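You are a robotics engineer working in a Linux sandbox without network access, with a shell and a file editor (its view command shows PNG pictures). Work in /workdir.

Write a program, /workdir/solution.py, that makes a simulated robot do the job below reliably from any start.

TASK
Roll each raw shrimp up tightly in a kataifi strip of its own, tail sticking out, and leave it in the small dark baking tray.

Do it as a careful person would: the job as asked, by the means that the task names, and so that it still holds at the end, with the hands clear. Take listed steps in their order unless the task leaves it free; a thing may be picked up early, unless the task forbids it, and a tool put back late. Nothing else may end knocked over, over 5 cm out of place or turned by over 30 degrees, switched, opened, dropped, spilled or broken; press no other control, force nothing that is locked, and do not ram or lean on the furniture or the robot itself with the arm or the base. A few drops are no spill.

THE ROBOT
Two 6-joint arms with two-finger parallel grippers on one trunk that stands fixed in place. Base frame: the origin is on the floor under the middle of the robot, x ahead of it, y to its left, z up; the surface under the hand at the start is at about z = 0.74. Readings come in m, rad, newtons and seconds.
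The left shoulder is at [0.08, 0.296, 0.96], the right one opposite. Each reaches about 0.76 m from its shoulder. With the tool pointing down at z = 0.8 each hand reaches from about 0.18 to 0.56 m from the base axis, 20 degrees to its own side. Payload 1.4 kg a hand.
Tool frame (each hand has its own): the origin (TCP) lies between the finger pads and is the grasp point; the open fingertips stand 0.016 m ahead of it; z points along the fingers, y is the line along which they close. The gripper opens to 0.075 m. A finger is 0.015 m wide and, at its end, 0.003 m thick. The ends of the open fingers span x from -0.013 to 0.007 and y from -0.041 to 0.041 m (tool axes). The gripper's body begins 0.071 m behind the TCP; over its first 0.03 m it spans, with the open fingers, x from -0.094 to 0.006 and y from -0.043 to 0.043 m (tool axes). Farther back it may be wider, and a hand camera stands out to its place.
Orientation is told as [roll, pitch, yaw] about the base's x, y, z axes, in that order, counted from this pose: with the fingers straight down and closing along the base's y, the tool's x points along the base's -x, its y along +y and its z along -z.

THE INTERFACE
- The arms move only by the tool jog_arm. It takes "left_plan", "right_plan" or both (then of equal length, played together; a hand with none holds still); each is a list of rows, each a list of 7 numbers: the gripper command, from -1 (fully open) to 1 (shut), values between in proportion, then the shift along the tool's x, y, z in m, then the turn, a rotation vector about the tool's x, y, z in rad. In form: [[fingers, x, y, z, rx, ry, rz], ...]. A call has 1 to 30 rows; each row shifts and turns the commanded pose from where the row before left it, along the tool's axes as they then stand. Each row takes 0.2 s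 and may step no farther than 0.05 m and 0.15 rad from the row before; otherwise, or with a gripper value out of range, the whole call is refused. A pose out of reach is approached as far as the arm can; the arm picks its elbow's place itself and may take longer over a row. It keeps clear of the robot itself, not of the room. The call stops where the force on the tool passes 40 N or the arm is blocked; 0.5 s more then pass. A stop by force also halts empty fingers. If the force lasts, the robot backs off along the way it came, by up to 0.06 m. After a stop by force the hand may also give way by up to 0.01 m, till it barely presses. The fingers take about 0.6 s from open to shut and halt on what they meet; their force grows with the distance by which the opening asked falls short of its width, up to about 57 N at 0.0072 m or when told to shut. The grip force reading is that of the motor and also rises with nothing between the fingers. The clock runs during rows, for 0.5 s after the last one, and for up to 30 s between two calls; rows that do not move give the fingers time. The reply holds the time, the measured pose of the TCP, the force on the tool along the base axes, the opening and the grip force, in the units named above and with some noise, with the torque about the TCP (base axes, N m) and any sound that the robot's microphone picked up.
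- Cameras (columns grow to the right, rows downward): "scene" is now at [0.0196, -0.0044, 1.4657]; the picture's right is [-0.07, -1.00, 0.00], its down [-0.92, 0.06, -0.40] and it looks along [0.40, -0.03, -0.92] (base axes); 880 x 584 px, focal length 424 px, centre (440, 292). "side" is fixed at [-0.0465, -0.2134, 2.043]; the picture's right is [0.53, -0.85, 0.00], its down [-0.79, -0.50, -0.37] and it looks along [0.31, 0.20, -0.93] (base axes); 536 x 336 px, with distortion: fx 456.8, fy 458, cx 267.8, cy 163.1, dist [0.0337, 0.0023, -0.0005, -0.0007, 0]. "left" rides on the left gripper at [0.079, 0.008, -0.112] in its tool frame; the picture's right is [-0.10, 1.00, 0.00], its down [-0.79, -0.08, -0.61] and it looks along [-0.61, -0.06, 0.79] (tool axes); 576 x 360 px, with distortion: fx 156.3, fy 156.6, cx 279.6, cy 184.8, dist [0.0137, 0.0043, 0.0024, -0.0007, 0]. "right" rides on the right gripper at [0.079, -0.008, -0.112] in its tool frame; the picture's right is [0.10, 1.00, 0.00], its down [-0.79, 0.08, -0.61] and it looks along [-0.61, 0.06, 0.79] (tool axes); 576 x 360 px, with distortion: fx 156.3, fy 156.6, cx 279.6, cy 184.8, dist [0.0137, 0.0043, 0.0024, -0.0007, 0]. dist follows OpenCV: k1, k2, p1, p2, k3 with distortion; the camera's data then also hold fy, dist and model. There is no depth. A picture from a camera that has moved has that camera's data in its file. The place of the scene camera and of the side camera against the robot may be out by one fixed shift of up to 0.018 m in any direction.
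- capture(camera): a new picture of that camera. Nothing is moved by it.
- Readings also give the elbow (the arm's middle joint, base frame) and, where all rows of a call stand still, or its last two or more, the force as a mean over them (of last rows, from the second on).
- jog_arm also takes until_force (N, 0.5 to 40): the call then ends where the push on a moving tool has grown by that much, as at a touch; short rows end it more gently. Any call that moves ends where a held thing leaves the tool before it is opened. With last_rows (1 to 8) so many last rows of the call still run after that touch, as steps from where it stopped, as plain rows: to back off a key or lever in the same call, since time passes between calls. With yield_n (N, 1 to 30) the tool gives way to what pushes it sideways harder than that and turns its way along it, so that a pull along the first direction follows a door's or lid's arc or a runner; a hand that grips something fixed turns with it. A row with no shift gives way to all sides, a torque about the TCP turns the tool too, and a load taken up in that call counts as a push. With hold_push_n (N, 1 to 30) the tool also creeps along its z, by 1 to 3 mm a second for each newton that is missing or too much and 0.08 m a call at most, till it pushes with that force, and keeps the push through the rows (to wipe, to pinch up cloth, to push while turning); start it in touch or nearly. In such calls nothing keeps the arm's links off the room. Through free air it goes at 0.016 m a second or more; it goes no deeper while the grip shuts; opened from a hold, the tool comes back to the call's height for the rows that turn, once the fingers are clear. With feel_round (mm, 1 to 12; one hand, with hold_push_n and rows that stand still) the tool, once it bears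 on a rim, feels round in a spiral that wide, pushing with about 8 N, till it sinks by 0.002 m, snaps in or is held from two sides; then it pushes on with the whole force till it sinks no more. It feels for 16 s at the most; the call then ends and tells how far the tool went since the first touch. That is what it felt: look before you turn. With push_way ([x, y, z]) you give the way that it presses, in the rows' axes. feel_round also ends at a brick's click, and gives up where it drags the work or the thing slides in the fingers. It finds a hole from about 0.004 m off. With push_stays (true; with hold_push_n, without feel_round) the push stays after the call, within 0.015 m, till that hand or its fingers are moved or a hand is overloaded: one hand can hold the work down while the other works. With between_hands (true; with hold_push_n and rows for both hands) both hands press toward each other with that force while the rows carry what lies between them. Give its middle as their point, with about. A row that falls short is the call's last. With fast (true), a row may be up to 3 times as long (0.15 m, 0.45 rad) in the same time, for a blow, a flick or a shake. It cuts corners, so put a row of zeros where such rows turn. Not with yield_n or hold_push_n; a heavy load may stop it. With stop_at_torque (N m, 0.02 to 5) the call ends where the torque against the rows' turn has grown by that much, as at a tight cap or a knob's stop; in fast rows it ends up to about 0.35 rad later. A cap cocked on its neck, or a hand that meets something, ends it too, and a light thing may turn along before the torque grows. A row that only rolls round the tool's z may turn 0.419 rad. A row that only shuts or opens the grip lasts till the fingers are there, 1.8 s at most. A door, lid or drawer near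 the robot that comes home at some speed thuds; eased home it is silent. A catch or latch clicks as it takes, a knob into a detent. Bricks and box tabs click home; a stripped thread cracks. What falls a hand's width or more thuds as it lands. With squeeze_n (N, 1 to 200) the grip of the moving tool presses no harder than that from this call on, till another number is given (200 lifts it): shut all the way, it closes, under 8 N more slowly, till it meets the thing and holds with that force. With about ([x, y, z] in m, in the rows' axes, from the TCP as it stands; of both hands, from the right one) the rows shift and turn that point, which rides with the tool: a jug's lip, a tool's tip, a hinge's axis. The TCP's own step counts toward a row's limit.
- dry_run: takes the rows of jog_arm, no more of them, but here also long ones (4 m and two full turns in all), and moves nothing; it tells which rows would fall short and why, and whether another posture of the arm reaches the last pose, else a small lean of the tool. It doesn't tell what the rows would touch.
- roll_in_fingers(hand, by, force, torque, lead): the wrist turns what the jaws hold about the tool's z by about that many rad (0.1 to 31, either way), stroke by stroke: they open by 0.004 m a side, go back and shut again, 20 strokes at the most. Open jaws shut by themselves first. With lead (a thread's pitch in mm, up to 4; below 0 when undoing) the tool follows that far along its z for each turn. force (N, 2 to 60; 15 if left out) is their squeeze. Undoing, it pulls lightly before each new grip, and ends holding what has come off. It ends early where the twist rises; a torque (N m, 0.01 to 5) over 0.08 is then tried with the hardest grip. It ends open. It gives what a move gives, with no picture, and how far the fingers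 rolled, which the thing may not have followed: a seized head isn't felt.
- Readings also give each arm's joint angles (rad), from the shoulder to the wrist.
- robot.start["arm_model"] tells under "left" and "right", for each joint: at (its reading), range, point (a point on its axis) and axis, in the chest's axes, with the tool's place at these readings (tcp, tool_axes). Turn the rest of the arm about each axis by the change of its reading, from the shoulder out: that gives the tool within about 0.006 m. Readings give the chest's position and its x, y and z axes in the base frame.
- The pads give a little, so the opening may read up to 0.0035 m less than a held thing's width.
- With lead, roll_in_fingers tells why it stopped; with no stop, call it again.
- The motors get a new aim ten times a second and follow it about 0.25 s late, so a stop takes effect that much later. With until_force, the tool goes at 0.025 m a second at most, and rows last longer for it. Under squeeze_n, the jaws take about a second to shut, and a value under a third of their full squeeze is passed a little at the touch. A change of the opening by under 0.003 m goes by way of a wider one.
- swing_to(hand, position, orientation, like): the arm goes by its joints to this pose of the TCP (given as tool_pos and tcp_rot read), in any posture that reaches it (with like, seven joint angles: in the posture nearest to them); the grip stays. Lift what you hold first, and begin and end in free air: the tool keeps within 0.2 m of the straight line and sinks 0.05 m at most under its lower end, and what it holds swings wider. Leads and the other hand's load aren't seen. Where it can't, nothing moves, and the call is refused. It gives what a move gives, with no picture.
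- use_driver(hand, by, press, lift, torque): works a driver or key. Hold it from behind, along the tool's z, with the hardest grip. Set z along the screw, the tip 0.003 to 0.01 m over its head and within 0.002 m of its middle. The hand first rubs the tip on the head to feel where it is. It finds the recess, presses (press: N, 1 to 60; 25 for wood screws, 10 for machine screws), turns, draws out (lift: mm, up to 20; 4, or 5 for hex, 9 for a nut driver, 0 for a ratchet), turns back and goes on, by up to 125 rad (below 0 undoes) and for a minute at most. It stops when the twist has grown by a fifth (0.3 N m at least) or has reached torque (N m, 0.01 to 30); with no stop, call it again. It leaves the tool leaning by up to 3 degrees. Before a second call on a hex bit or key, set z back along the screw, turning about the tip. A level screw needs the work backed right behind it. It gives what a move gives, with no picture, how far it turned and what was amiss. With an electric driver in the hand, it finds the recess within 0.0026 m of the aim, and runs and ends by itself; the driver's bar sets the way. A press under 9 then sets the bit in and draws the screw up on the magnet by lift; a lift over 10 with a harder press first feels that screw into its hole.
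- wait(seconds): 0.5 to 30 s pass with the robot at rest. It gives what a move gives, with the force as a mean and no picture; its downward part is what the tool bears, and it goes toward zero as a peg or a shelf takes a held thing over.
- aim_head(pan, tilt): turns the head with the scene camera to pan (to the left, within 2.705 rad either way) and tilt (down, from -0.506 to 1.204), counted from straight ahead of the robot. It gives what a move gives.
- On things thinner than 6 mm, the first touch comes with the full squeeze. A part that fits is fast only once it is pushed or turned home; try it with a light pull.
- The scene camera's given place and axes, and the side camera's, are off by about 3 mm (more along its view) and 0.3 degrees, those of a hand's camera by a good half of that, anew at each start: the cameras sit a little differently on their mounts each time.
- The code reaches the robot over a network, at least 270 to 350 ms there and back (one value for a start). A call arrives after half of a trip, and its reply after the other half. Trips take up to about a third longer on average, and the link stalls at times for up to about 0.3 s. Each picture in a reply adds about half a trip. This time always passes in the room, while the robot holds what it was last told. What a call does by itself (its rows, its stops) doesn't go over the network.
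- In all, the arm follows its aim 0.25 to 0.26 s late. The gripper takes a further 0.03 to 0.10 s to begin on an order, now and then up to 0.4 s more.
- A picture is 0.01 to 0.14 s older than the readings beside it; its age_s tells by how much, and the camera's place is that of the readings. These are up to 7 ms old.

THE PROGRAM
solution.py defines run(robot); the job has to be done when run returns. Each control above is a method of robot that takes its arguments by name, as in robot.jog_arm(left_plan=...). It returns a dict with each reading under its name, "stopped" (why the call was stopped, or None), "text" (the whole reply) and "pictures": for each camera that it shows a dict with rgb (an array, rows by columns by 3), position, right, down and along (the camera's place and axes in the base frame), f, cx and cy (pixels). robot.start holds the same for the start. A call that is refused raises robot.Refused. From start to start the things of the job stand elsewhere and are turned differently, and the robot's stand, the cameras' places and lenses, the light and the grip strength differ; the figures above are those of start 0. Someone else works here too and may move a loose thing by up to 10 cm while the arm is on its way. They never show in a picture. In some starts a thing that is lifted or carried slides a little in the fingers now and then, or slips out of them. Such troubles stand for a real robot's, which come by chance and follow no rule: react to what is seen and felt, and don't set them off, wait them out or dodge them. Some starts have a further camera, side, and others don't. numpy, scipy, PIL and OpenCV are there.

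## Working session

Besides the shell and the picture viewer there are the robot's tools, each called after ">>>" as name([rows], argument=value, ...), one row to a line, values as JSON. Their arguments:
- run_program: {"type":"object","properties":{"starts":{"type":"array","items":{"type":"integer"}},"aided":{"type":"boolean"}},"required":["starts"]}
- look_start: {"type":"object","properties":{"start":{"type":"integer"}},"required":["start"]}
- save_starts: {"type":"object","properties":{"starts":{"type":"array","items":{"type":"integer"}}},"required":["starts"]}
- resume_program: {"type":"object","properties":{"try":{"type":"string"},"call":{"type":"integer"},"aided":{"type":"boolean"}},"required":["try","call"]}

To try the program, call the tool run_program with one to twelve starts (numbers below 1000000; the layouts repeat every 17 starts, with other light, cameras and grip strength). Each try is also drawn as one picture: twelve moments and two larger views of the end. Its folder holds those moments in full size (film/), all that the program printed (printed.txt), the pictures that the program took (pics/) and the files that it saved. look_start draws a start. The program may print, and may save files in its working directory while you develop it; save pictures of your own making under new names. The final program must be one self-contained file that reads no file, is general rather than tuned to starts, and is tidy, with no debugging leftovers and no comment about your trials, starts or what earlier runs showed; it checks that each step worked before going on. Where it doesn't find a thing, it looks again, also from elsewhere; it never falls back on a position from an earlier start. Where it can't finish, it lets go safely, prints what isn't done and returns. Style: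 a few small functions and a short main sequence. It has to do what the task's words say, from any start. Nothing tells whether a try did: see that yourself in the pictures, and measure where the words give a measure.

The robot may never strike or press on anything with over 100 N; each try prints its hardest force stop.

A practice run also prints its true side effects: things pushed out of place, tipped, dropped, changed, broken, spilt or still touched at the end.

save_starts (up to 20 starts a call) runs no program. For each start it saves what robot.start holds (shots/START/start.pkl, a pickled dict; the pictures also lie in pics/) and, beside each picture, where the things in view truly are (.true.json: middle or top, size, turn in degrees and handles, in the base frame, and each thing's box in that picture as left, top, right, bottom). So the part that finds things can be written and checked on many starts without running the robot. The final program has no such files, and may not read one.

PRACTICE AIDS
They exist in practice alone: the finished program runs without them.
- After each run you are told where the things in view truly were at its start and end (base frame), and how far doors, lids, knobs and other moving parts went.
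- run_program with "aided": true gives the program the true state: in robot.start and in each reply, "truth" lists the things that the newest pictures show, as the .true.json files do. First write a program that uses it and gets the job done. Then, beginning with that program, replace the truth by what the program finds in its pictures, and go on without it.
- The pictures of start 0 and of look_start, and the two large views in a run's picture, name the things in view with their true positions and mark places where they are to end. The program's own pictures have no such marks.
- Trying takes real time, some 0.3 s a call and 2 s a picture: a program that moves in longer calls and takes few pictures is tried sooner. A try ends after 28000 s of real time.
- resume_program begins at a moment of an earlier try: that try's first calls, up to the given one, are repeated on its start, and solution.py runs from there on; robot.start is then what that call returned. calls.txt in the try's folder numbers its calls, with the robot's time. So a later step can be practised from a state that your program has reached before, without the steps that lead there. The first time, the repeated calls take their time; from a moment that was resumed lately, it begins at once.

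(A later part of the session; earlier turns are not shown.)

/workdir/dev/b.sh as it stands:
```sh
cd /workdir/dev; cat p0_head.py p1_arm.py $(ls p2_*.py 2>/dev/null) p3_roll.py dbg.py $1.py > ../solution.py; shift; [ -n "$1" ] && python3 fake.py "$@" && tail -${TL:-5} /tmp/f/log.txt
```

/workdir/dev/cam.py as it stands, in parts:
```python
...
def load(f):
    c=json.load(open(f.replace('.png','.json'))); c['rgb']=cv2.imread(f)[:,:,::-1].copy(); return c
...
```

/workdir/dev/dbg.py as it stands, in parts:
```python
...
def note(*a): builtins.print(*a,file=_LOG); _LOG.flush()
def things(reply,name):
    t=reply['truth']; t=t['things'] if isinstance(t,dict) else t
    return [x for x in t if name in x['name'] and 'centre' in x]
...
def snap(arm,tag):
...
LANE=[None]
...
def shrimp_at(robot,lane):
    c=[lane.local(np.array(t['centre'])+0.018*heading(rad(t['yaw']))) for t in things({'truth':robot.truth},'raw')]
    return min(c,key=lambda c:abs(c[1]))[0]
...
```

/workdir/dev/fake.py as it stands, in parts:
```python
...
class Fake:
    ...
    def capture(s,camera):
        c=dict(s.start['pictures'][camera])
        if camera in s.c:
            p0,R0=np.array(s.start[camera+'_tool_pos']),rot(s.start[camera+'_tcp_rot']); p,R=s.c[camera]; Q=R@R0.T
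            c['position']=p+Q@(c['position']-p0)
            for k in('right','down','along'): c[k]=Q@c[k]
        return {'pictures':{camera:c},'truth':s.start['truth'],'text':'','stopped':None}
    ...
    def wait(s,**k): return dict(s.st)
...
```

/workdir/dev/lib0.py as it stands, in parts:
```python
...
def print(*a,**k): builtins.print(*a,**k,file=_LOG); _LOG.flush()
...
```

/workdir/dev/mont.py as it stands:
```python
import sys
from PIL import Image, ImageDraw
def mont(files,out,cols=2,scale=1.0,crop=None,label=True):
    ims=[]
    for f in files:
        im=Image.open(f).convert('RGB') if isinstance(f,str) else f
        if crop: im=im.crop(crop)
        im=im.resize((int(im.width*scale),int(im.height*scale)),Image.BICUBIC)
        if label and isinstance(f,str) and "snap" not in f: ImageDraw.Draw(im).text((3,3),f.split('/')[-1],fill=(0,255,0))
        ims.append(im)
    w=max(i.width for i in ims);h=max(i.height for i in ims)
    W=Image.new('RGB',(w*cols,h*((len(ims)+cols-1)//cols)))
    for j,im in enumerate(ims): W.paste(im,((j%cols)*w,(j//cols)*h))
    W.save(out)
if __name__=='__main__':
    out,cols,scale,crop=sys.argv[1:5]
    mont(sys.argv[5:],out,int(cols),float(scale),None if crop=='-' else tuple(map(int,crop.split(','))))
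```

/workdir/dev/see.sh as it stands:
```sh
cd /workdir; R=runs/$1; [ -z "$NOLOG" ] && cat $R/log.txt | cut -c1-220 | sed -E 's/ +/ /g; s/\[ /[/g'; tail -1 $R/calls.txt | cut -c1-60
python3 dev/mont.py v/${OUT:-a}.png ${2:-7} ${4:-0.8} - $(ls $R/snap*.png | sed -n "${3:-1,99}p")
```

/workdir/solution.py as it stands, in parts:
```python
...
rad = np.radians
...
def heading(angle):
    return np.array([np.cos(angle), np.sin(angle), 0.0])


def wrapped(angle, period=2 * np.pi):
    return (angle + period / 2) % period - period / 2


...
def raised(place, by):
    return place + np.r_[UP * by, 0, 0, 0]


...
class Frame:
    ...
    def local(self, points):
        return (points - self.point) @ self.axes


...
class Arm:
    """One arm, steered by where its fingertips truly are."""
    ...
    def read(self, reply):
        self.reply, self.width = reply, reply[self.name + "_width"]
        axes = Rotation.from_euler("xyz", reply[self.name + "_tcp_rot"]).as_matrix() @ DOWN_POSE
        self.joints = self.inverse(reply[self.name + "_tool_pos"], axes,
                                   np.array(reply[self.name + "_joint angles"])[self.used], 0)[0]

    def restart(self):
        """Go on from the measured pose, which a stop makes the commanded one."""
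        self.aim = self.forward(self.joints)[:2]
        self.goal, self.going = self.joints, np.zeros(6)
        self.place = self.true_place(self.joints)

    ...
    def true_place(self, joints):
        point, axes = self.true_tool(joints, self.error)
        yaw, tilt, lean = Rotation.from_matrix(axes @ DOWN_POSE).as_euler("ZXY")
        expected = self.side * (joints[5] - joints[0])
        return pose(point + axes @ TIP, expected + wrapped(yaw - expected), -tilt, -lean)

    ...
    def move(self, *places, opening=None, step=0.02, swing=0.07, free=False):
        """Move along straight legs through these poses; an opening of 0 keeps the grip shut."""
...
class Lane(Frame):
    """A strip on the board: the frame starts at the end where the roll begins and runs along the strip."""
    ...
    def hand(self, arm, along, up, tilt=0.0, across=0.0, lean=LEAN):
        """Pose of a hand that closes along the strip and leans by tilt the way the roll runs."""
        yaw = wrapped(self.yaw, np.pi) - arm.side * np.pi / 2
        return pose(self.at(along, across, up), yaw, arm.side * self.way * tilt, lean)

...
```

View /workdir/v/a.png

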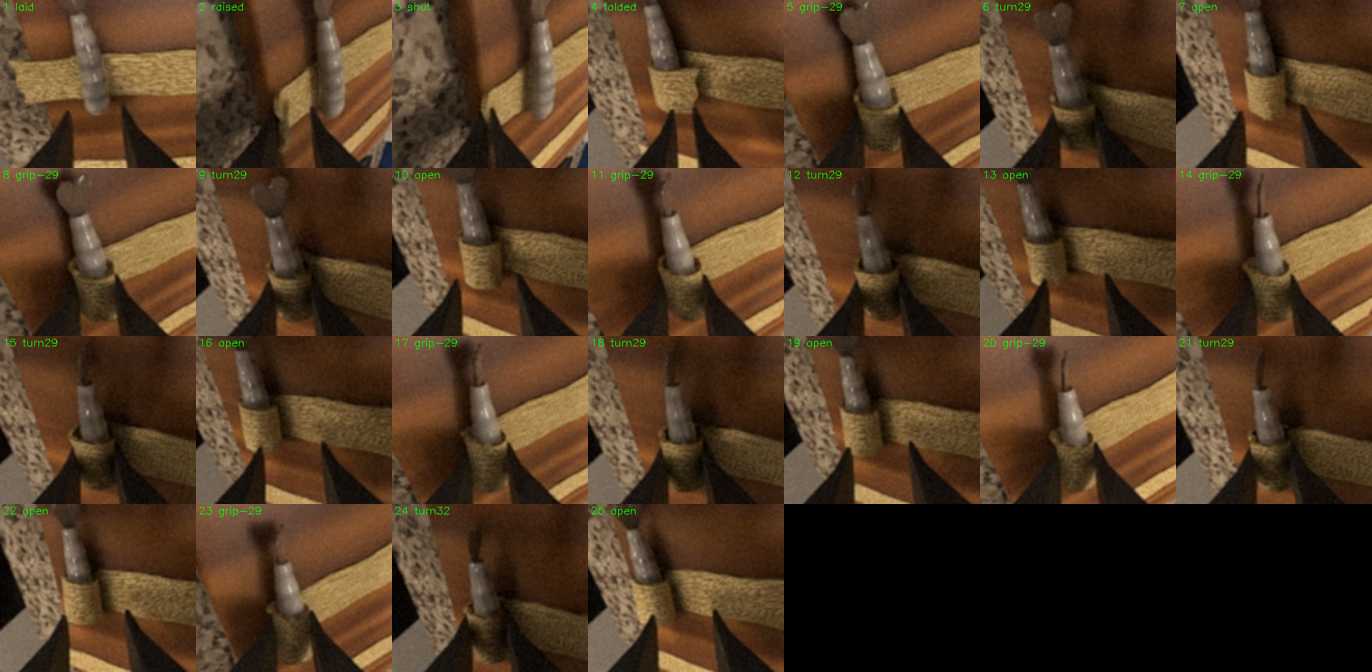

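View /workdir/start0/pics/000_scene.png

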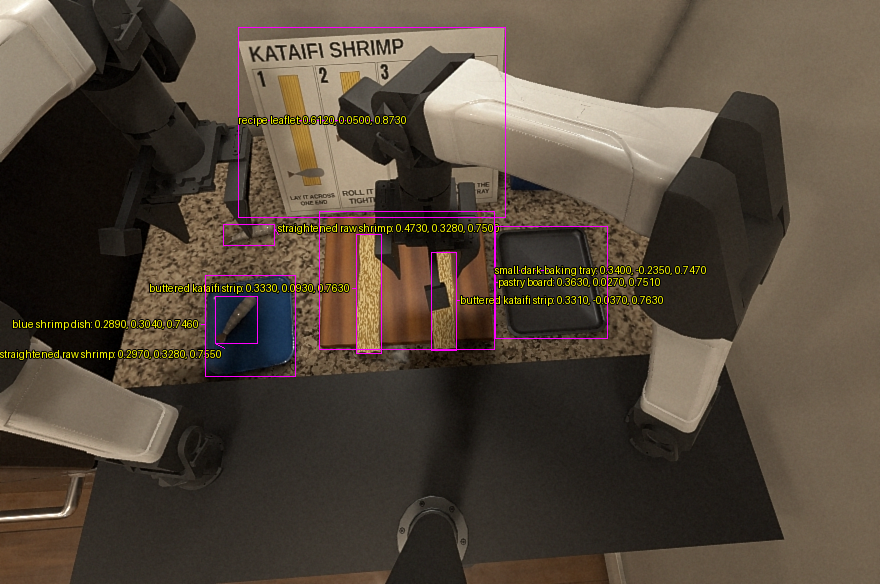

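```bash
cd /workdir; ls dev/old; tail -n 14 dev/e12.py | cut -c1-330; echo ------; tail -n 12 dev/e11.py | cut -c1-330; echo; for r in 014_start12 014_start4; do cut -c1-150 runs/$r/log.txt | sed -E 's/ +/ /g' | head -24; done
```

```text
e1.py
e10.py
e2.py
e3.py
e4.py
e5.py
e6.py
e7.py
e8.py
e9.py
        a.grip(0.02); a.move(raised(a.place,0.04))
    fold_over(a,lane,held,tilt,rad(20 if lane.way>0 else 35),s); snap(a,'folded'); s=shrimp_at(robot,lane)
    kappa,lift=(1.0,-0.001) if board.point[1]>0.02 else (0.3,0.002); note('kappa',kappa)
    w=0.025
    for k in range(14):
        t0,t1=rad(-30),rad(30)
        while not a.reaches(lane.around(a,s,0.02,t0,0)): t0+=rad(3)
        while not a.reaches(lane.around(a,s+0.015*kappa,0.02,t1,0)): t1-=rad(3)
        if k==0: t0=rad(-15); a.move(lane.around(a,s,0.045,t0,0),opening=0.042,free=True); a.move(lane.around(a,s,w/2+0.001,t0,0.003),step=0.006)
        else: a.move(*[lane.around(a,s,w/2+0.001+(0.012 if k<3 else 0.002)*np.sin(np.pi*u),t1o+u*(t0-t1o),0.002) for u in np.linspace(0,1,17)[1:]],opening=w+0.012)
        w=a.grip(0,5); snap(a,'grip%d'%np.degrees(t0)); ds=kappa*w/2*(t1-t0)
        a.move(*[lane.around(a,s+u*ds,w/2+0.001+lift*min(1,3*np.sin(np.pi*u)),t0+u*(t1-t0),0.002) for u in np.linspace(0,1,17)[1:]]); s+=ds; t1o=t1
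        w=a.width+0.001; snap(a,'turn%d'%np.degrees(t1)); a.grip(w+0.012)
    a.move(raised(a.place,0.03)); a.move(lane.hand(a,s,0.04,0,lean=rad(30)),opening=0.05); snap(a,'end')
------
            for s in things(rep,'raw'):
                c=np.array(s['centre']); yw=rad((s['yaw']+110)%180-110); az=np.arctan2(c[1]-0.3,c[0]-0.06)
                for h in (0.10,0.045):
                    p=pose(c+h*UP,yw)
                    for k in np.arange(0,50,5):
                        Rm=turn(np.cross(heading(az),UP)*rad(k))@attitude(pose(c,yw)); e=Rotation.from_matrix(Rm@DOWN_POSE).as_euler('ZXY'); p=pose(c+h*UP,e[0],-e[1],-e[2])
                        if a.solve(p,a.goal)[1]<1e-3: break
                    shot(a,p,f'shrimp{k}',opening=0.05)
                a.move(a.place+np.r_[0.06*UP,0,0,0])
        else:
            for dx in (-0.04,0.04): shot(a,pose([tray[0]+dx,tray[1],0.82],np.pi/2,0,0),'tray')
        a.move(home(a))

cal left 0.85 [-0.2 -0.2 0.8 -1.6 -0.3 1.4] [-1.5 5.4 5. -0.9 -1.1 -3.6]
touch 0 15 free 9.0 at 1.2 [-2.1, 2.0, 29.4]
STOP left stopped in row 7 (left hand): the force on the tool passed its limit at 40 N (the readings are from after the stop); the commanded pose is n
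touch -30 15 free 9.4 at 7.7 [-1.8, 1.1, -0.2]
touch 0 0 free 8.9 at 1.3 [-2.5, -2.1, 26.4]
touch 20 15 free 8.6 at 4.6 [4.7, 1.4, 24.2]
pick 0 0 10
1 picked t69 w20.8 e [ 0.4 2.7 -0.6] F [ 0 -1 -1] ends [ 0 0 -1] [231 0 1]
2 laid t83 w34.0 e [-0.7 -0.3 -0.9] F [ 0 0 -3] shr [42 -2 13] y3 t49 ends [ 2 -2 -1] [232 0 1]
3 raised t93 w24.0 e [ 1.9 -5.7 1.4] F [0 1 3] shr [43 -2 13] y3 t49 ends [11 -4 4] [232 0 1]
4 shut t97 w4.2 e [ 8.5 -9.1 4.3] F [0 0 2] shr [43 -2 13] y4 t49 ends [18 -3 1] [232 0 1]
5 95 t102 w4.0 e [ 1.3 -0.9 -0.2] F [-2 0 2] shr [52 -1 13] y4 t84 ends [28 5 17] [232 0 1]
6 215 t108 w4.0 e [ 2.1 -0.7 -1.6] F [-4 1 1] shr [55 -2 13] y9 t91 ends [32 5 24] [232 0 1]
7 folded t112 w12.0 e [ 0.5 -2. -2.9] F [-1 0 -3] shr [52 -2 13] y9 t77 ends [19 2 2] [232 0 1]
kappa 1.0
8 grip-14 t121 w20.8 e [-7.1 1.7 -2. ] F [-5 1 12] shr [42 -3 13] y0 t47 ends [17 1 0] [232 0 1]
9 turn29 t126 w20.6 e [-9.8 -3.4 5. ] F [-5 -2 5] shr [52 -9 16] y0 t93 ends [17 2 1] [233 0 1]
10 grip-29 t135 w19.3 e [-0.7 1.8 1.1] F [-8 1 12] shr [56 -6 13] y0 t79 ends [21 3 1] [235 -1 1]
11 turn29 t140 w19.6 e [-3.5 0.3 4.7] F [0 0 9] shr [70 -7 18] y0 t157 ends [22 2 1] [236 -1 1]
12 grip-29 t149 w19.3 e [2. 2.1 1.8] F [-5 -1 11] shr [69 -4 12] y-6 t106 ends [30 5 1] [240 -3 1]
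13 turn29 t154 w19.3 e [ 13. -11.3 2.2] F [ 5 -2 14] shr [ 96 -19 13] y-4 t164 ends [31 9 1] [240 -2 1]
14 grip-29 t163 w19.1 e [ 4.1 -0. 3.1] F [-3 0 1] shr [ 82 -19 12] y0 t169 ends [32 30 1] [239 -2 1]
15 turn29 t168 w18.9 e [ 0.2 -1.2 4.9] F [ 1 0 12] shr [ 92 -21 11] y0 t130 ends [40 29 1] [239 -2 1]
16 grip-29 t178 w17.4 e [3.3 1.2 2.8] F [-2 0 4] shr [ 92 -23 9] y-3 t147 ends [46 23 1] [248 -5 1]
cal left 0.86 [-0.1 -0.1 0.1 0.9 1.4 3.6] [ 3.5 -1.1 0.3 -0.4 0.1 -1.7]
touch 0 15 free 9.8 at 0.7 [-1.0, 0.7, 22.0]
touch -30 15 free 10.1 at 3.3 [-6.5, 1.5, 16.5]
touch 0 0 free 9.7 at -1.0 [0.4, -0.5, 13.9]
touch 20 15 free 8.7 at 1.9 [2.1, 1.4, 18.7]
pick 0 0 10
1 picked t70 w20.5 e [-1.2 -1.4 -1. ] F [0 1 1] ends [0 0 1] [230 0 -1]
2 laid t82 w33.4 e [-0.1 -0.3 -1.3] F [-1 0 -2] shr [59 0 13] y1 t1 ends [0 0 1] [230 0 -1]
3 down t90 w19.8 e [-0.6 0.5 4. ] F [ 4 -3 11] shr [59 0 13] y1 t1 ends [0 0 1] [230 0 -1]
4 shut t94 w2.7 e [-2.5 1.1 5.6] F [ 3 -4 7] shr [59 0 13] y1 t1 ends [13 2 12] [230 0 -1]
5 95 t98 w2.7 e [ 3.2 0.5 -1.1] F [ 4 -1 0] shr [60 0 12] y1 t4 ends [58 -2 49] [230 0 -1]
6 215 t102 w2.3 e [-3.5 1.4 2.7] F [-2 3 5] shr [60 0 12] y0 t0 ends [73 0 30] [230 0 -1]
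7 folded t106 w12.5 e [ 0.3 0.5 -1.7] F [ 0 0 -2] shr [59 0 13] y0 t1 ends [73 1 34] [230 0 -1]
kappa 0.3
8 grip-14 t116 w22.8 e [0.2 2.4 0.6] F [ 1 -1 1] shr [60 -1 12] y4 t41 ends [60 4 43] [230 0 -1]
9 turn29 t121 w22.8 e [-1.8 2.8 2.4] F [ 0 -1 1] shr [63 0 11] y0 t9 ends [82 5 32] [230 0 -1]
10 grip-26 t130 w25.5 e [0.2 1.7 2. ] F [1 0 1] shr [63 0 12] y0 t5 ends [68 6 27] [230 0 -1]
11 turn29 t135 w23.9 e [ 1.8 0.4 -0.1] F [-4 0 8] shr [71 -1 13] y-2 t37 ends [85 6 17] [230 0 -1]
12 grip-26 t144 w26.2 e [0.3 1.1 0.6] F [ 3 -3 2] shr [65 0 12] y-1 t1 ends [76 9 23] [230 0 -1]
13 turn29 t149 w26.2 e [ 3.6 -2. 0.6] F [-4 0 10] shr [75 -3 13] y0 t47 ends [90 6 11] [229 0 -1]
14 grip-26 t158 w27.0 e [ 1.2 1.1 -0.5] F [0 0 1] shr [69 -3 13] y-1 t3 ends [82 6 22] [229 0 -1]
15 turn29 t163 w27.0 e [ 2.3 -0.9 0.2] F [-1 0 5] shr [77 -5 14] y-1 t51 ends [90 4 9] [229 0 -1]
16 grip-26 t172 w14.1 e [ 2.6 -0.2 3.5] F [-1 2 2] ends [75 6 27] [229 0 -1]
17 turn29 t177 w6.8 e [ 1.2 -0.7 1.4] F [-3 1 7] ends [86 7 18] [229 0 -1]
```

```bash
cd /workdir; for r in 005_start4 006_start12 007_start12 008_start12 009_start12; do echo "== $r"; tail -n 9 runs/$r/solution.py | cut -c1-260; done; python3 - <<'E'
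import pickle,numpy as np
s=pickle.load(open('shots/0/start.pkl','rb'))
for k,v in s['arm_model']['left'].items(): print(k,np.round(v,3).tolist() if not isinstance(v,str) else v)
E
```

```text
== 005_start4
    for w in (0.05,0.04,0.032):
        b.go(L,p+u*(0.06-w)/2*0.7,g=1-2*w/0.075); b.show(L,'close'); b.cap(L); tr(b)
    b.go(L,b.cmd[L][0],g=1,squeeze_n=5); b.show(L,'grip'); b.cap(L); tr(b)
    p=b.cmd[L][0]; c=p-0.004*Z
    for ph in (20,40):
        R=ori(u,ph); b.go(L,c+0.006*Z+u*D(ph)*0.011-0.004*R[:,2],R); b.show(L,'turn'); b.cap(L); tr(b)
    b.go(L,b.cmd[L][0],g=0.1); b.show(L,'open'); b.cap(L); tr(b)
    b.go(L,b.cmd[L][0]-0.03*R[:,2]); b.cap(L); tr(b)
    b.go(L,c+0.03*Z-0.0*v,ori(u,0,35),g=-1); b.cap(L); tr(b)
== 006_start12
    R=ori(u,-45); w=0.05
    b.go(L,neartip(P(-0.035,0.03),R,w),R,G(w))
    b.settle(L,neartip(P(-0.030,-0.012),R,w),R,step=0.015); b.show(L,'low'); b.cap(L)
    b.go(L,b.cmd[L][0]+0.024*u,step=0.008); b.show(L,'under'); b.cap(L); tr(b)
    b.go(L,b.cmd[L][0]+0.02*Z,step=0.006); b.show(L,'up'); b.cap(L); tr(b)
    R=ori(u,-35)
    b.settle(L,neartip(P(s0-0.010,0.003),R,w),R,step=0.005); b.show(L,'fwd'); b.cap(L); tr(b)
    b.path(L,[(b.cmd[L][0]-R[:,1]*(0.05-w)/2,R,G(w)) for w in (0.044,0.038,0.032,0.028)]); b.show(L,'close'); b.cap(L); tr(b)
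    b.go(L,b.cmd[L][0],g=1,squeeze_n=5); b.show(L,'grip'); b.cap(L); tr(b)
== 007_start12
    fetch(b,s); lay(b,edge,u,0.06)
    sh=min(b.things('raw'),key=lambda s:np.linalg.norm(s['centre']-edge)); s0=(sh['centre']-edge)@u; print('s0',s0,edge,u)
    R=ori(u,-50)
    b.go(L,midtip(P(s0+0.008,0.05),R),R,1); b.settle(L,midtip(P(s0+0.008,0.03),R),R)
    b.go(L,b.cmd[L][0]-0.015*Z,step=0.004,until_force=2); b.show(L,'touch'); b.cap(L); tr(b)
    b.go(L,b.cmd[L][0]-0.001*Z)
    for i in range(6):
        b.go(L,b.cmd[L][0]+0.014*u-0.0025*Z,step=0.005); b.show(L,'roll'); b.cap(L); tr(b)
    b.go(L,b.cmd[L][0]+0.04*Z); b.cap(L); tr(b)
== 008_start12
        a=D(a); return P(s0,r)+r*(-np.sin(a)*d-np.cos(a)*Z)+(Lf-r*a)*(-np.cos(a)*d+np.sin(a)*Z)
    def wp(a):
        R=ori(u,-np.interp(a,[90,200],[0,30]),15); return midtip(inv(a)+0.002*Z,R),R,1
    b.path(L,[wp(a) for a in (30,45,60,75,90)],step=0.01); snap(b,'90')
    b.path(L,[wp(a) for a in (110,130,150,170,190)],step=0.01); snap(b,'190')
    R=b.cmd[L][1]
    b.go(L,b.cmd[L][0]+0.008*d,g=G(0.02)); snap(b,'open')
    b.go(L,b.cmd[L][0]+0.03*Z+0.01*d); snap(b,'up')
    R=ori(u,0,35); b.go(L,midtip(P(s0,0.05),R)-0.02*v,R,-1); snap(b,'look')
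== 009_start12
        P=lambda s,h: midtip(c+s*d+h*Z,R)
        s,h=pts[0]
        b.go(L,P(s-0.005,0.04),R,G(gap),step=0.03)
        b.settle(L,P(s-0.005,h),R,step=0.01); snap(b,'ready')
        off=b.cmd[L][0]-P(s-0.005,h); off[:2]=0
        n=len(pts); 
        for part in (pts[:n//4],pts[n//4:n//2],pts[n//2:3*n//4],pts[3*n//4:]):
            b.path(L,[(P(*p)+off,R,G(gap)) for p in part],step=0.01); snap(b,'roll')
        b.go(L,b.cmd[L][0]+0.025*Z); snap(b,'up')
at [0.189, 0.113, 0.0, 1.563, 1.458, 1.564, 0.182]
range [[-2.583, 3.019], [-1.536, 2.059], [0.0, 0.0], [0.035, 3.054], [-1.536, 1.536], [0.035, 3.107], [-2.059, 2.059]]
point [[0.06, 0.3, -0.041], [0.08, 0.296, 0.0], [0.08, 0.296, 0.0], [0.109, 0.291, 0.262], [0.354, 0.244, 0.296], [0.394, 0.236, 0.222], [0.355, 0.243, 0.187]]
axis [[0.0, 0.0, -1.0], [0.188, 0.982, 0.0], [0.0, 0.0, 0.0], [0.188, 0.982, 0.0], [0.188, 0.982, 0.0], [0.982, -0.188, 0.007], [-0.005, 0.008, 1.0]]Traceback (most recent call last):
  File "<stdin>", line 3, in <module>
    return _wrapfunc(a, 'round', decimals=decimals, out=out)
    return _wrapit(obj, method, *args, **kwds)
    result = getattr(arr, method)(*args, **kwds)
numpy._core._exceptions._UFuncOutputCastingError: Cannot cast ufunc 'multiply' output from dtype('float64') to dtype('bool') with casting rule 'same_kind'
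```

```bash
cd /workdir; sed -n '34,62p' runs/015_start12/calls.txt | cut -c1-70; ls runs/015_start12/pics | wc -l; ls shots; cat dev/fake.py | head -40
```

```text
34 65.4 s capture
35 68.0 s jog_arm
36 69.3 s jog_arm
37 69.6 s capture
38 76.7 s jog_arm
39 79.6 s jog_arm
40 80.8 s jog_arm
41 82.9 s jog_arm
42 83.2 s capture
43 86.5 s jog_arm
44 88.5 s jog_arm
45 90.8 s jog_arm
46 93.2 s jog_arm
47 93.5 s capture
48 98.4 s jog_arm
49 98.7 s capture
50 100.4 s jog_arm
51 103.1 s jog_arm
52 103.5 s capture
53 107.1 s jog_arm
54 109.2 s jog_arm
55 112.0 s jog_arm
56 113.8 s jog_arm
57 114.2 s capture
58 119.0 s jog_arm
59 119.4 s capture
60 121.0 s jog_arm
61 123.8 s jog_arm
62 124.1 s capture
68
0
1
10
11
12
13
14
15
16
2
3
4
5
6
7
8
9
"""kinematic stand-in for the robot: catches slips of the pen before a real run"""
import pickle,sys,json,glob,os,numpy as np
from scipy.spatial.transform import Rotation as Rot
sys.path.insert(0,'/workdir/dev'); from lib0 import Kin,rot,rv,rpy_of
class Fake:
    class Refused(Exception): pass
    def __init__(s,n):
        s.start=pickle.load(open(f'/workdir/shots/{n}/start.pkl','rb')); T={}
        for f in glob.glob(f'/workdir/shots/{n}/pics/*.true.json'):
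            for t in json.load(open(f))['things']: T[(t['name'],tuple(t.get('centre',t.get('top'))))]=t
        s.start['truth']=list(T.values()); s.st=dict(s.start); s.t=0
        s.K={h:Kin(s.start['arm_model'][h],np.array(s.start['chest position'])) for h in('left','right')}
        s.c={h:(np.array(s.start[h+'_tool_pos']),rot(s.start[h+'_tcp_rot'])) for h in s.K}
    def jog_arm(s,left_plan=None,right_plan=None,**kw):
        for h,pl in(('left',left_plan),('right',right_plan)):
            if pl is None: continue
            assert 1<=len(pl)<=30; p,R=s.c[h]; q=s.st[h+'_joint angles']
            for r in pl:
                assert -1<=r[0]<=1 and np.linalg.norm(r[1:4])<=0.05 and np.linalg.norm(r[4:])<=0.15,r
                p=p+R@r[1:4]; R=R@rv(r[4:]); q,e=s.K[h].ik(p,R,q)
                if e>1e-3: print('UNREACH',h,p,e)
            s.c[h]=p,R; s.st.update({h+'_joint angles':list(q),h+'_tool_pos':list(p),h+'_tcp_rot':list(rpy_of(R)),h+'_width':max(0.02 if r[0]==1 else 0,(1-r[0])/2*0.075)}); s.t+=0.2*len(pl)+0.8
        s.st['time_s']=s.t; s.st['text']=''; return dict(s.st)
    def capture(s,camera):
        c=dict(s.start['pictures'][camera])
        if camera in s.c:
            p0,R0=np.array(s.start[camera+'_tool_pos']),rot(s.start[camera+'_tcp_rot']); p,R=s.c[camera]; Q=R@R0.T
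            c['position']=p+Q@(c['position']-p0)
            for k in('right','down','along'): c[k]=Q@c[k]
        return {'pictures':{camera:c},'truth':s.start['truth'],'text':'','stopped':None}
    def aim_head(s,**k): return dict(s.st)
    def wait(s,**k): return dict(s.st)
if __name__=='__main__':
    os.makedirs('/tmp/f',exist_ok=True); os.chdir('/tmp/f')
    for n in sys.argv[1:]:
        g={}; exec(open('/workdir/solution.py').read(),g); r=Fake(int(n)); g['run'](r); print(n,'time',r.t)
```

```bash
cd /workdir; cat >> dev/dbg.py <<'E'
def variant():
    p='/workdir/dev/variant.txt'; v=open(p).read().split(); open(p,'w').write(' '.join(v[1:]+v[:1])); return v[0]
def brief(arm,tag=''):
    ln=LANE[0]; T={'truth':arm.robot.truth}; P=arm.true_place(arm.joints); e=(P-arm.place)[:3]@ln.axes*1000; f=arm.reply.get(arm.name+'_wrist_force',[0,0,0])[2]; tip=ln.local(P[:3])*1000
    try:
        t=min(things(T,'raw'),key=lambda t:abs(ln.local(np.array(t['centre']))[1])); c=ln.local(np.array(t['centre'])+0.018*heading(rad(t['yaw'])))*1000
        k=min((ln.local(np.array(t['own_corners']))*1000 for t in things(T,'strip')),key=lambda k:abs(k[:,1].mean())); k=np.array([k[:2].mean(0),k[2:].mean(0)])[::int(ln.way)]; d=k[0]-c
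    except Exception: return tag+' ?'
    return '%s w%.0f tip%.0f,%.0f F%.0f s%.0f h%.0f y%d t%d a%.0f r%.0f L%.0f'%(tag,arm.width*1000,tip[0],tip[2],f,c[0],c[2],np.degrees(wrapped(rad(t['yaw'])-ln.yaw-np.pi/2,np.pi)),t['tilt'],np.degrees(np.arctan2(-d[0],-d[2]))%360,np.hypot(d[0],d[2]),k[1,0]-c[0])
def quiet_snap(arm,tag):
    global note
    keep=note; note=lambda *a:0; snap(arm,tag); note=keep
def resumed(robot,n,deg,mm):
    import json,glob
    now=robot.start; robot.start=pickle.load(open(f'/workdir/shots/{n}/start.pkl','rb')); a=Arm(robot,'left'); a.error[:6]=rad(deg); a.error[6:9]=np.array(mm)/1000
    a.read(robot.wait(seconds=0.5)); a.restart(); a.opening=a.width
    T={'truth':json.load(open(f'/workdir/shots/{n}/pics/000_side.true.json' if glob.glob(f'/workdir/shots/{n}/pics/000_side.true.json') else f'/workdir/shots/{n}/pics/000_scene.true.json'))['things']}
    t=max(things(T,'strip'),key=lambda t:t['centre'][1]); c=np.array(t['own_corners']); p,q=c[:2].mean(0),c[2:].mean(0); LANE[0]=lane=Lane(p,np.arctan2(*(q-p)[1::-1]))
    for k in range(4):
        a.move(lane.hand(a,0.05+0.02*(k%2),0.05+0.01*(k%2),rad(-20+10*(k%2)))); a.sag+=(0.9,0.5,0.4,0.3)[k]*(a.goal-a.joints)
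    note('resumed',p,np.degrees(a.sag).round(1),brief(a)); return a,lane
E
cat > dev/e14.py <<'E'
def main(robot):
    V=variant(); note('variant',V)
    a,lane=resumed(robot,12,[-0.5,-0.2,0.1,-2.1,-0.1,0.7],[-2.9,3.9,-0.8]); s=shrimp_at(robot,lane); r=0.0135
    if V=='A':
        t=rad(-33); a.move(lane.hand(a,s-0.03,0.03,t),opening=0.001,free=True); a.move(lane.hand(a,s-0.025,0.005,t),free=True,step=0.008)
        for k in range(9):
            a.move(lane.hand(a,s-0.012+k*0.01,0.005,t),step=0.003); note(brief(a))
            if k%2==0: quiet_snap(a,'push%d'%k)
        a.move(lane.hand(a,s+0.03,0.005,t),step=0.003); note(brief(a,'back')); quiet_snap(a,'back')
    if V=='B':
        for n in range(2):
            t=rad(-15); s=shrimp_at(robot,lane); a.move(lane.hand(a,s-0.03,0.04,t),opening=0.001,free=True); a.move(lane.hand(a,s-0.025,0.008,t),free=True,step=0.008)
            def tip(b): return lane.hand(a,s+r*rad(b+110)+r*np.sin(rad(b))-0.003*np.clip(-b/30,-1,1),0.0145+(r-0.001)*np.cos(rad(b)),t)
            for b in range(-110,41,25):
                a.move(tip(b-12),tip(b),step=0.003); note(brief(a,'b%d'%b))
                if b in(-60,-10,40): quiet_snap(a,'b%d'%b)
            a.move(raised(a.place,0.02),step=0.003); note(brief(a,'up')); robot.wait(seconds=2); note(brief(a,'later')); quiet_snap(a,'up')
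E
echo "A B" > dev/variant.txt; sh dev/b.sh e14; python3 -c "import ast;ast.parse(open('solution.py').read())"
```

```text
(no output)
```

>>> resume_program(try="015_start12", call=62, aided=true)

```text
start 12: the program ran to its end; ended at 165 s after 23 calls; force stops 0; side effects: none; picture: runs/016_start12/film.png
truly, at the start (base frame, m): small dark baking tray top [0.44, -0.185, 0.744], turned -90.0 degrees; buttered kataifi strip middle [0.413, 0.173, 0.763], its own corners [[0.298, 0.193, 0.761], [0.297, 0.153, 0.761], [0.528, 0.155, 0.763], [0.529, 0.191, 0.763]], 100% lying open; buttered kataifi strip middle [0.412, 0.043, 0.763], its own corners [[0.296, 0.063, 0.761], [0.298, 0.026, 0.761], [0.525, 0.023, 0.763], [0.528, 0.062, 0.763]], 100% lying open; straightened raw shrimp middle [0.524, 0.391, 0.75], turned -124.0 degrees; straightened raw shrimp middle [0.39, 0.378, 0.755], turned -96.0 degrees; blue shrimp dish middle [0.356, 0.381, 0.746], turned -92.0 degrees; pastry board middle [0.443, 0.108, 0.751], turned -91.0 degrees; small dark baking tray middle [0.44, -0.185, 0.747], turned -90.0 degrees; recipe leaflet middle [0.704, 0.091, 0.873], turned -90.0 degrees
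truly, at the end (base frame, m): small dark baking tray top [0.44, -0.185, 0.744], turned -90.0 degrees; buttered kataifi strip middle [0.488, 0.169, 0.768], its own corners [[0.439, 0.181, 0.766], [0.442, 0.141, 0.763], [0.585, 0.155, 0.763], [0.583, 0.191, 0.763]], 78% lying open; buttered kataifi strip middle [0.414, 0.043, 0.763], its own corners [[0.299, 0.064, 0.761], [0.3, 0.027, 0.761], [0.527, 0.023, 0.763], [0.53, 0.062, 0.763]], 100% lying open; straightened raw shrimp middle [0.524, 0.391, 0.75], turned -124.0 degrees; straightened raw shrimp middle [0.448, 0.191, 0.777], turned -96.0 degrees; pastry board middle [0.446, 0.108, 0.751], turned -91.0 degrees; blue shrimp dish middle [0.356, 0.381, 0.746], turned -92.0 degrees; recipe leaflet middle [0.704, 0.091, 0.873], turned -90.0 degrees; small dark baking tray middle [0.44, -0.185, 0.747], turned -90.0 degrees
```

```bash
cd /workdir; ls runs | tail -3; cat dev/variant.txt; echo; sh dev/see.sh 016_start12 6 1,28 0.7
```

```text
015_start3
015_start4
016_start12
B A
variant A
resumed [0.2975 0.173 0.761 ] [0.3 0.2 -0.4 -0. 0.3 0.4] w39 tip70,60 F0 s75 h15 y2 t38 a352 r13 L152
 w0 tip64,5 F1 s79 h15 y0 t48 a8 r13 L149
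 w0 tip73,4 F2 s87 h16 y-2 t67 a37 r13 L141
 w0 tip82,4 F5 s96 h15 y-4 t72 a54 r13 L131
 w0 tip91,4 F7 s106 h15 y-4 t71 a53 r12 L130
 w0 tip102,4 F3 s116 h15 y-4 t72 a53 r12 L131
 w0 tip111,4 F4 s126 h15 y-4 t72 a53 r12 L130
 w0 tip122,4 F4 s136 h15 y-4 t72 a53 r12 L131
 w0 tip132,4 F10 s146 h15 y-4 t72 a52 r12 L131
 w0 tip142,4 F8 s156 h15 y-4 t72 a53 r12 L131
back w0 tip108,5 F-2 s149 h15 y-6 t49 a24 r14 L138
85 165.1 s capture
```

>>> resume_program(try="015_start12", call=62, aided=true)

```text
start 12: the program ran to its end; ended at 190 s after 35 calls; force stops 0; side effects: none; picture: runs/017_start12/film.png
truly, at the start (base frame, m): small dark baking tray top [0.44, -0.185, 0.744], turned -90.0 degrees; buttered kataifi strip middle [0.413, 0.173, 0.763], its own corners [[0.298, 0.193, 0.761], [0.297, 0.153, 0.761], [0.528, 0.155, 0.763], [0.529, 0.191, 0.763]], 100% lying open; buttered kataifi strip middle [0.412, 0.043, 0.763], its own corners [[0.296, 0.063, 0.761], [0.298, 0.026, 0.761], [0.525, 0.023, 0.763], [0.528, 0.062, 0.763]], 100% lying open; straightened raw shrimp middle [0.524, 0.391, 0.75], turned -124.0 degrees; straightened raw shrimp middle [0.39, 0.378, 0.755], turned -96.0 degrees; blue shrimp dish middle [0.356, 0.381, 0.746], turned -92.0 degrees; pastry board middle [0.443, 0.108, 0.751], turned -91.0 degrees; small dark baking tray middle [0.44, -0.185, 0.747], turned -90.0 degrees; recipe leaflet middle [0.704, 0.091, 0.873], turned -90.0 degrees
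truly, at the end (base frame, m): small dark baking tray top [0.44, -0.185, 0.744], turned -90.0 degrees; buttered kataifi strip middle [0.424, 0.17, 0.768], its own corners [[0.37, 0.181, 0.766], [0.375, 0.141, 0.763], [0.525, 0.154, 0.763], [0.525, 0.19, 0.763]], 79% lying open; buttered kataifi strip middle [0.412, 0.043, 0.763], its own corners [[0.296, 0.063, 0.761], [0.298, 0.026, 0.761], [0.525, 0.023, 0.763], [0.528, 0.062, 0.763]], 100% lying open; straightened raw shrimp middle [0.524, 0.391, 0.75], turned -124.0 degrees; straightened raw shrimp middle [0.377, 0.191, 0.777], turned -92.0 degrees; pastry board middle [0.443, 0.108, 0.751], turned -91.0 degrees; blue shrimp dish middle [0.356, 0.381, 0.746], turned -92.0 degrees; recipe leaflet middle [0.704, 0.091, 0.873], turned -90.0 degrees; small dark baking tray middle [0.44, -0.185, 0.747], turned -90.0 degrees
```

```bash
cd /workdir; sh dev/see.sh 017_start12 4 1,28 0.9
```

```text
variant B
resumed [0.2975 0.173 0.761 ] [0.3 0.1 -0.4 -0. 0.2 0.4] w39 tip70,59 F1 s75 h15 y2 t38 a352 r13 L152
b-110 w0 tip61,11 F0 s77 h15 y2 t45 a1 r13 L150
b-85 w0 tip65,16 F-2 s82 h15 y2 t60 a26 r12 L145
b-60 w0 tip72,21 F-0 s88 h16 y0 t78 a48 r13 L140
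b-35 w0 tip80,24 F2 s94 h15 y0 t96 a74 r13 L134
b-10 w0 tip95,28 F5 s103 h13 y3 t125 a121 r15 L124
b15 w0 tip114,29 F4 s113 h13 y4 t157 a163 r14 L114
b40 w0 tip127,27 F3 s119 h13 y4 t178 a192 r14 L108
up w0 tip123,44 F-2 s105 h15 y3 t128 a127 r14 L122
later w0 tip123,44 F-2 s80 h15 y0 t46 a13 r13 L148
b-110 w0 tip65,11 F0 s82 h16 y0 t54 a24 r14 L145
b-85 w0 tip69,15 F-1 s85 h16 y0 t67 a39 r13 L142
b-60 w0 tip76,21 F1 s92 h16 y0 t88 a68 r13 L135
b-35 w0 tip85,24 F1 s98 h15 y0 t107 a94 r13 L129
b-10 w0 tip99,28 F4 s108 h14 y0 t138 a131 r14 L120
b15 w0 tip117,30 F4 s117 h13 y3 t171 a178 r14 L110
b40 w0 tip131,28 F3 s123 h12 y3 t161 a213 r15 L104
up w0 tip126,44 F-2 s79 h15 y-2 t45 a17 r13 L149
later w0 tip126,44 F-2 s79 h15 y-2 t45 a17 r13 L149
97 189.4 s capture
```

View /workdir/v/a.png

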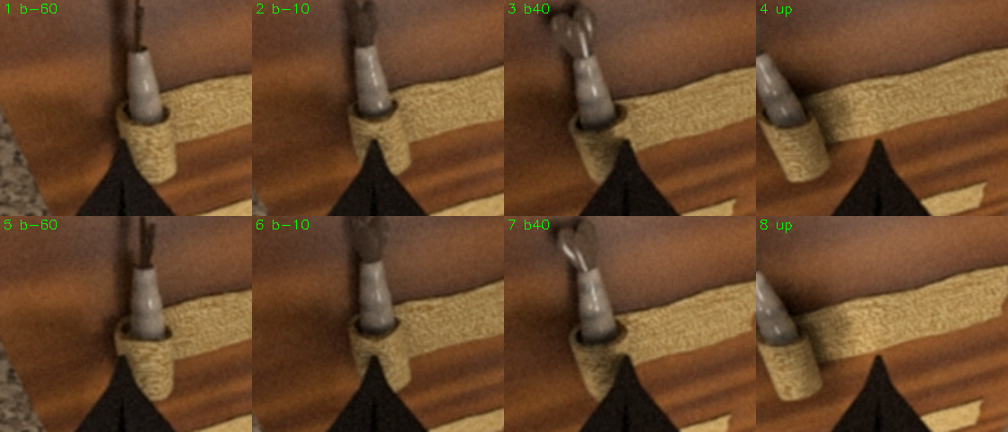

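```bash
cd /workdir; cat > dev/e14.py <<'E'
def main(robot):
    V=variant(); note('variant',V)
    a,lane=resumed(robot,12,[-0.5,-0.2,0.1,-2.1,-0.1,0.7],[-2.9,3.9,-0.8]); s=shrimp_at(robot,lane); r=0.0140
    def fin(which,s,z,t,w): return lane.hand(a,s-which*w/2*np.cos(t),z+which*w/2*np.sin(t),t)
    def poll(n):
        for k in range(n): robot.capture(camera='left'); note('  %.1f'%(robot.t-t0),brief(a))
    if V=='D':
        t=rad(-15); a.move(lane.hand(a,s-0.03,0.04,t),opening=0.001,free=True); a.move(lane.hand(a,s-0.025,0.006,t),free=True,step=0.008)
        for n in range(7):
            r=0.014+0.00045*n; h=r+0.0005; B0=-125; B1=10
            path=[lane.hand(a,s+r*rad(b-B0)+r*np.sin(rad(b))-0.003*np.clip(-b/30,-1,1),h+(r-0.001)*np.cos(rad(b)),t) for b in (-125,-105,-85,-70,-58,-47,-37,-28,-20,-12,-5,2,10)]
            s+=r*rad(B1-B0); top=2*r
            a.move(*path,step=0.05); note(brief(a,'top%d (%.0f)'%(n,s*1000))); quiet_snap(a,'top')
            if n in (6,): break
            back=s-r-0.003-0.012
            a.move(lane.hand(a,s+0.003,top+0.007,t),lane.hand(a,back,top+0.005,t),lane.hand(a,back-0.002,0.012,t),lane.hand(a,back,0.006,t),step=0.05); note(brief(a,'  chock')); s-=0.011
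        a.move(raised(a.place,0.02),step=0.02); t0=robot.t; note(brief(a,'up')); poll(5); quiet_snap(a,'up'); robot.wait(seconds=5); poll(1); quiet_snap(a,'later')
    if V=='E':
        t=rad(-25); W=0.030; a.move(fin(-1,s-0.025,0.04,t,W),opening=W,free=True); a.move(fin(-1,s-0.02,0.008,t,W),free=True,step=0.008); B0=-115
        for n in range(8):
            r=0.014+0.0004*n; h=r+0.0005
            def on(b,b0,press=0.001): return s+r*rad(b-b0)+(r-press)*np.sin(rad(b)),h+(r-press)*np.cos(rad(b))
            path=[(fin(-1,*on(b,B0),t,W),W) for b in np.linspace(B0,-30,10)]
            path+=[(fin(-1,*on(-30,B0),t,w),w) for w in np.linspace(W,0.001,7)[1:]]
            a.move(*[p for p,_ in path],opening=[w for _,w in path],step=0.05); s+=r*rad(-30-B0); x=brief(a,'B%d (%.0f)'%(n,s*1000))
            path=[(fin(1,*on(b,-25),t,w),w) for b,w in zip(np.linspace(-25,20,8),np.linspace(0.001,W,8))]
            s+=r*rad(45); a.move(*[p for p,_ in path],opening=[w for _,w in path],step=0.05); note(x,'|',brief(a,'F (%.0f)'%(s*1000))); quiet_snap(a,'F%d'%n); B0=-95; s-=0.004
        a.move(raised(a.place,0.03),step=0.02); t0=robot.t; note(brief(a,'up')); poll(5); quiet_snap(a,'up'); robot.wait(seconds=5); poll(1); quiet_snap(a,'later')
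E
echo "D E" > dev/variant.txt; sh dev/b.sh e14; python3 -c "import ast;ast.parse(open('solution.py').read())"
```

```text
(no output)
```

>>> resume_program(try="015_start12", call=62, aided=true)

```text
start 12: the program ran to its end; ended at 194 s after 37 calls; force stops 0; side effects: none; picture: runs/018_start12/film.png
truly, at the start (base frame, m): small dark baking tray top [0.44, -0.185, 0.744], turned -90.0 degrees; buttered kataifi strip middle [0.413, 0.173, 0.763], its own corners [[0.298, 0.193, 0.761], [0.297, 0.153, 0.761], [0.528, 0.155, 0.763], [0.529, 0.191, 0.763]], 100% lying open; buttered kataifi strip middle [0.412, 0.043, 0.763], its own corners [[0.296, 0.063, 0.761], [0.298, 0.026, 0.761], [0.525, 0.023, 0.763], [0.528, 0.062, 0.763]], 100% lying open; straightened raw shrimp middle [0.524, 0.391, 0.75], turned -124.0 degrees; straightened raw shrimp middle [0.39, 0.378, 0.755], turned -96.0 degrees; blue shrimp dish middle [0.356, 0.381, 0.746], turned -92.0 degrees; pastry board middle [0.443, 0.108, 0.751], turned -91.0 degrees; small dark baking tray middle [0.44, -0.185, 0.747], turned -90.0 degrees; recipe leaflet middle [0.704, 0.091, 0.873], turned -90.0 degrees
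truly, at the end (base frame, m): small dark baking tray top [0.44, -0.185, 0.744], turned -90.0 degrees; buttered kataifi strip middle [0.473, 0.169, 0.774], its own corners [[0.476, 0.178, 0.77], [0.478, 0.139, 0.778], [0.528, 0.155, 0.763], [0.528, 0.191, 0.763]], 47% lying open; buttered kataifi strip middle [0.412, 0.043, 0.763], its own corners [[0.296, 0.063, 0.761], [0.298, 0.026, 0.761], [0.525, 0.023, 0.763], [0.528, 0.062, 0.763]], 100% lying open; straightened raw shrimp middle [0.524, 0.391, 0.75], turned -124.0 degrees; straightened raw shrimp middle [0.465, 0.186, 0.776], turned -92.0 degrees; pastry board middle [0.443, 0.108, 0.751], turned -91.0 degrees; recipe leaflet middle [0.704, 0.091, 0.873], turned -90.0 degrees; blue shrimp dish middle [0.356, 0.381, 0.746], turned -92.0 degrees; small dark baking tray middle [0.44, -0.185, 0.747], turned -90.0 degrees
```

>>> resume_program(try="015_start12", call=62, aided=true)

```text
start 12: the program ran to its end; ended at 215 s after 41 calls; force stops 0; side effects: none; picture: runs/019_start12/film.png
truly, at the start (base frame, m): small dark baking tray top [0.44, -0.185, 0.744], turned -90.0 degrees; buttered kataifi strip middle [0.413, 0.173, 0.763], its own corners [[0.298, 0.193, 0.761], [0.297, 0.153, 0.761], [0.528, 0.155, 0.763], [0.529, 0.191, 0.763]], 100% lying open; buttered kataifi strip middle [0.412, 0.043, 0.763], its own corners [[0.296, 0.063, 0.761], [0.298, 0.026, 0.761], [0.525, 0.023, 0.763], [0.528, 0.062, 0.763]], 100% lying open; straightened raw shrimp middle [0.524, 0.391, 0.75], turned -124.0 degrees; straightened raw shrimp middle [0.39, 0.378, 0.755], turned -96.0 degrees; blue shrimp dish middle [0.356, 0.381, 0.746], turned -92.0 degrees; pastry board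 middle [0.443, 0.108, 0.751], turned -91.0 degrees; small dark baking tray middle [0.44, -0.185, 0.747], turned -90.0 degrees; recipe leaflet middle [0.704, 0.091, 0.873], turned -90.0 degrees
truly, at the end (base frame, m): small dark baking tray top [0.44, -0.185, 0.744], turned -90.0 degrees; buttered kataifi strip middle [0.445, 0.17, 0.772], its own corners [[0.429, 0.184, 0.787], [0.426, 0.144, 0.793], [0.525, 0.155, 0.763], [0.525, 0.19, 0.763]], 58% lying open; buttered kataifi strip middle [0.412, 0.043, 0.763], its own corners [[0.296, 0.063, 0.761], [0.298, 0.026, 0.761], [0.525, 0.023, 0.763], [0.528, 0.062, 0.763]], 100% lying open; straightened raw shrimp middle [0.524, 0.391, 0.75], turned -124.0 degrees; straightened raw shrimp middle [0.426, 0.192, 0.775], turned -90.0 degrees; recipe leaflet middle [0.704, 0.091, 0.873], turned -90.0 degrees; pastry board middle [0.443, 0.108, 0.751], turned -91.0 degrees; blue shrimp dish middle [0.356, 0.381, 0.746], turned -92.0 degrees; small dark baking tray middle [0.44, -0.185, 0.747], turned -90.0 degrees
```

```bash
cd /workdir; cat runs/018_start12/log.txt runs/019_start12/log.txt | cut -c1-200; python3 dev/mont.py v/a.png 7 0.7 - runs/018_start12/snap*.png runs/019_start12/snap*.png
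```

```text
variant D
resumed [0.2975 0.173  0.761 ] [ 0.3  0.1 -0.4 -0.1  0.2  0.5]  w39 tip70,60 F1 s75 h15 y2 t38 a352 r13 L152
top0 (108) w0 tip116,29 F4 s115 h13 y4 t167 a175 r14 L112
  chock w0 tip76,6 F2 s92 h15 y-2 t86 a58 r12 L136
top1 (131) w0 tip138,30 F4 s135 h12 y0 t141 a221 r15 L93
  chock w0 tip93,5 F8 s111 h14 y-3 t130 a109 r14 L117
top2 (155) w0 tip162,31 F3 s157 h13 y0 t93 a279 r12 L71
  chock w0 tip113,5 F10 s130 h13 y-4 t161 a151 r14 L98
top3 (180) w0 tip184,31 F1 s167 h14 y-2 t106 a272 r13 L64
  chock w0 tip181,22 F10 s172 h13 y-2 t79 a304 r13 L59
top4 (207) w0 tip210,31 F1 s168 h14 y-3 t102 a275 r12 L63
  chock w0 tip191,15 F6 s174 h13 y0 t76 a313 r12 L57
top5 (234) w0 tip237,32 F1 s167 h14 y-2 t101 a279 r13 L64
  chock w0 tip202,6 F1 s167 h14 y-2 t101 a279 r13 L64
top6 (262) w0 tip266,33 F-0 s167 h14 y-2 t101 a279 r13 L64
up w0 tip266,50 F-2 s167 h14 y-2 t101 a279 r13 L64
  0.0  w0 tip266,50 F-2 s167 h14 y-2 t101 a279 r13 L64
  0.0  w0 tip266,50 F-2 s167 h14 y-2 t101 a279 r13 L64
  0.0  w0 tip266,50 F-2 s167 h14 y-2 t101 a279 r13 L64
  0.0  w0 tip266,50 F-2 s167 h14 y-2 t101 a279 r13 L64
  0.0  w0 tip266,50 F-2 s167 h14 y-2 t101 a279 r13 L64
  9.1  w0 tip267,51 F-2 s167 h14 y-2 t101 a279 r13 L64
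variant E
resumed [0.2975 0.173  0.761 ] [ 0.3  0.1 -0.4 -0.1  0.2  0.5]  w39 tip70,60 F1 s75 h15 y2 t38 a352 r13 L152
B0 (96) w5 tip94,29 F3 s101 h14 y3 t120 a110 r13 L126 | F (107) w30 tip94,19 F3 s92 h14 y0 t72 a48 r13 L136
B1 (119) w0 tip115,29 F2 s122 h13 y0 t152 a149 r14 L106 | F (131) w30 tip143,35 F11 s130 h12 y0 t177 a185 r14 L98
B2 (143) w0 tip141,29 F1 s133 h13 y2 t165 a203 r14 L94 | F (155) w30 tip162,32 F5 s137 h13 y2 t151 a220 r12 L90
B3 (168) w0 tip160,27 F-2 s128 h13 y0 t176 a186 r15 L99 | F (180) w30 tip171,22 F1 s128 h13 y0 t176 a186 r15 L99
B4 (194) w0 tip185,28 F-1 s128 h13 y0 t176 a186 r15 L99 | F (206) w30 tip199,23 F0 s128 h13 y0 t176 a186 r15 L99
B5 (220) w0 tip212,28 F-2 s128 h13 y0 t176 a186 r15 L99 | F (233) w30 tip225,24 F1 s128 h13 y0 t176 a186 r15 L99
B6 (247) w0 tip240,29 F-2 s128 h13 y0 t176 a186 r15 L99 | F (260) w30 tip252,25 F1 s128 h13 y0 t176 a186 r15 L99
B7 (275) w0 tip267,29 F-1 s128 h13 y0 t176 a186 r15 L99 | F (289) w30 tip279,25 F-0 s128 h13 y0 t176 a186 r15 L99
up w30 tip281,54 F-1 s128 h13 y0 t176 a186 r15 L99
  0.0  w30 tip281,54 F-1 s128 h13 y0 t176 a186 r15 L99
  0.0  w30 tip281,54 F-1 s128 h13 y0 t176 a186 r15 L99
  0.0  w30 tip281,54 F-1 s128 h13 y0 t176 a186 r15 L99
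  0.0  w30 tip281,54 F-1 s128 h13 y0 t176 a186 r15 L99
  0.0  w30 tip281,54 F-1 s128 h13 y0 t176 a186 r15 L99
  9.1  w30 tip280,53 F-1 s128 h13 y0 t176 a186 r15 L99
```

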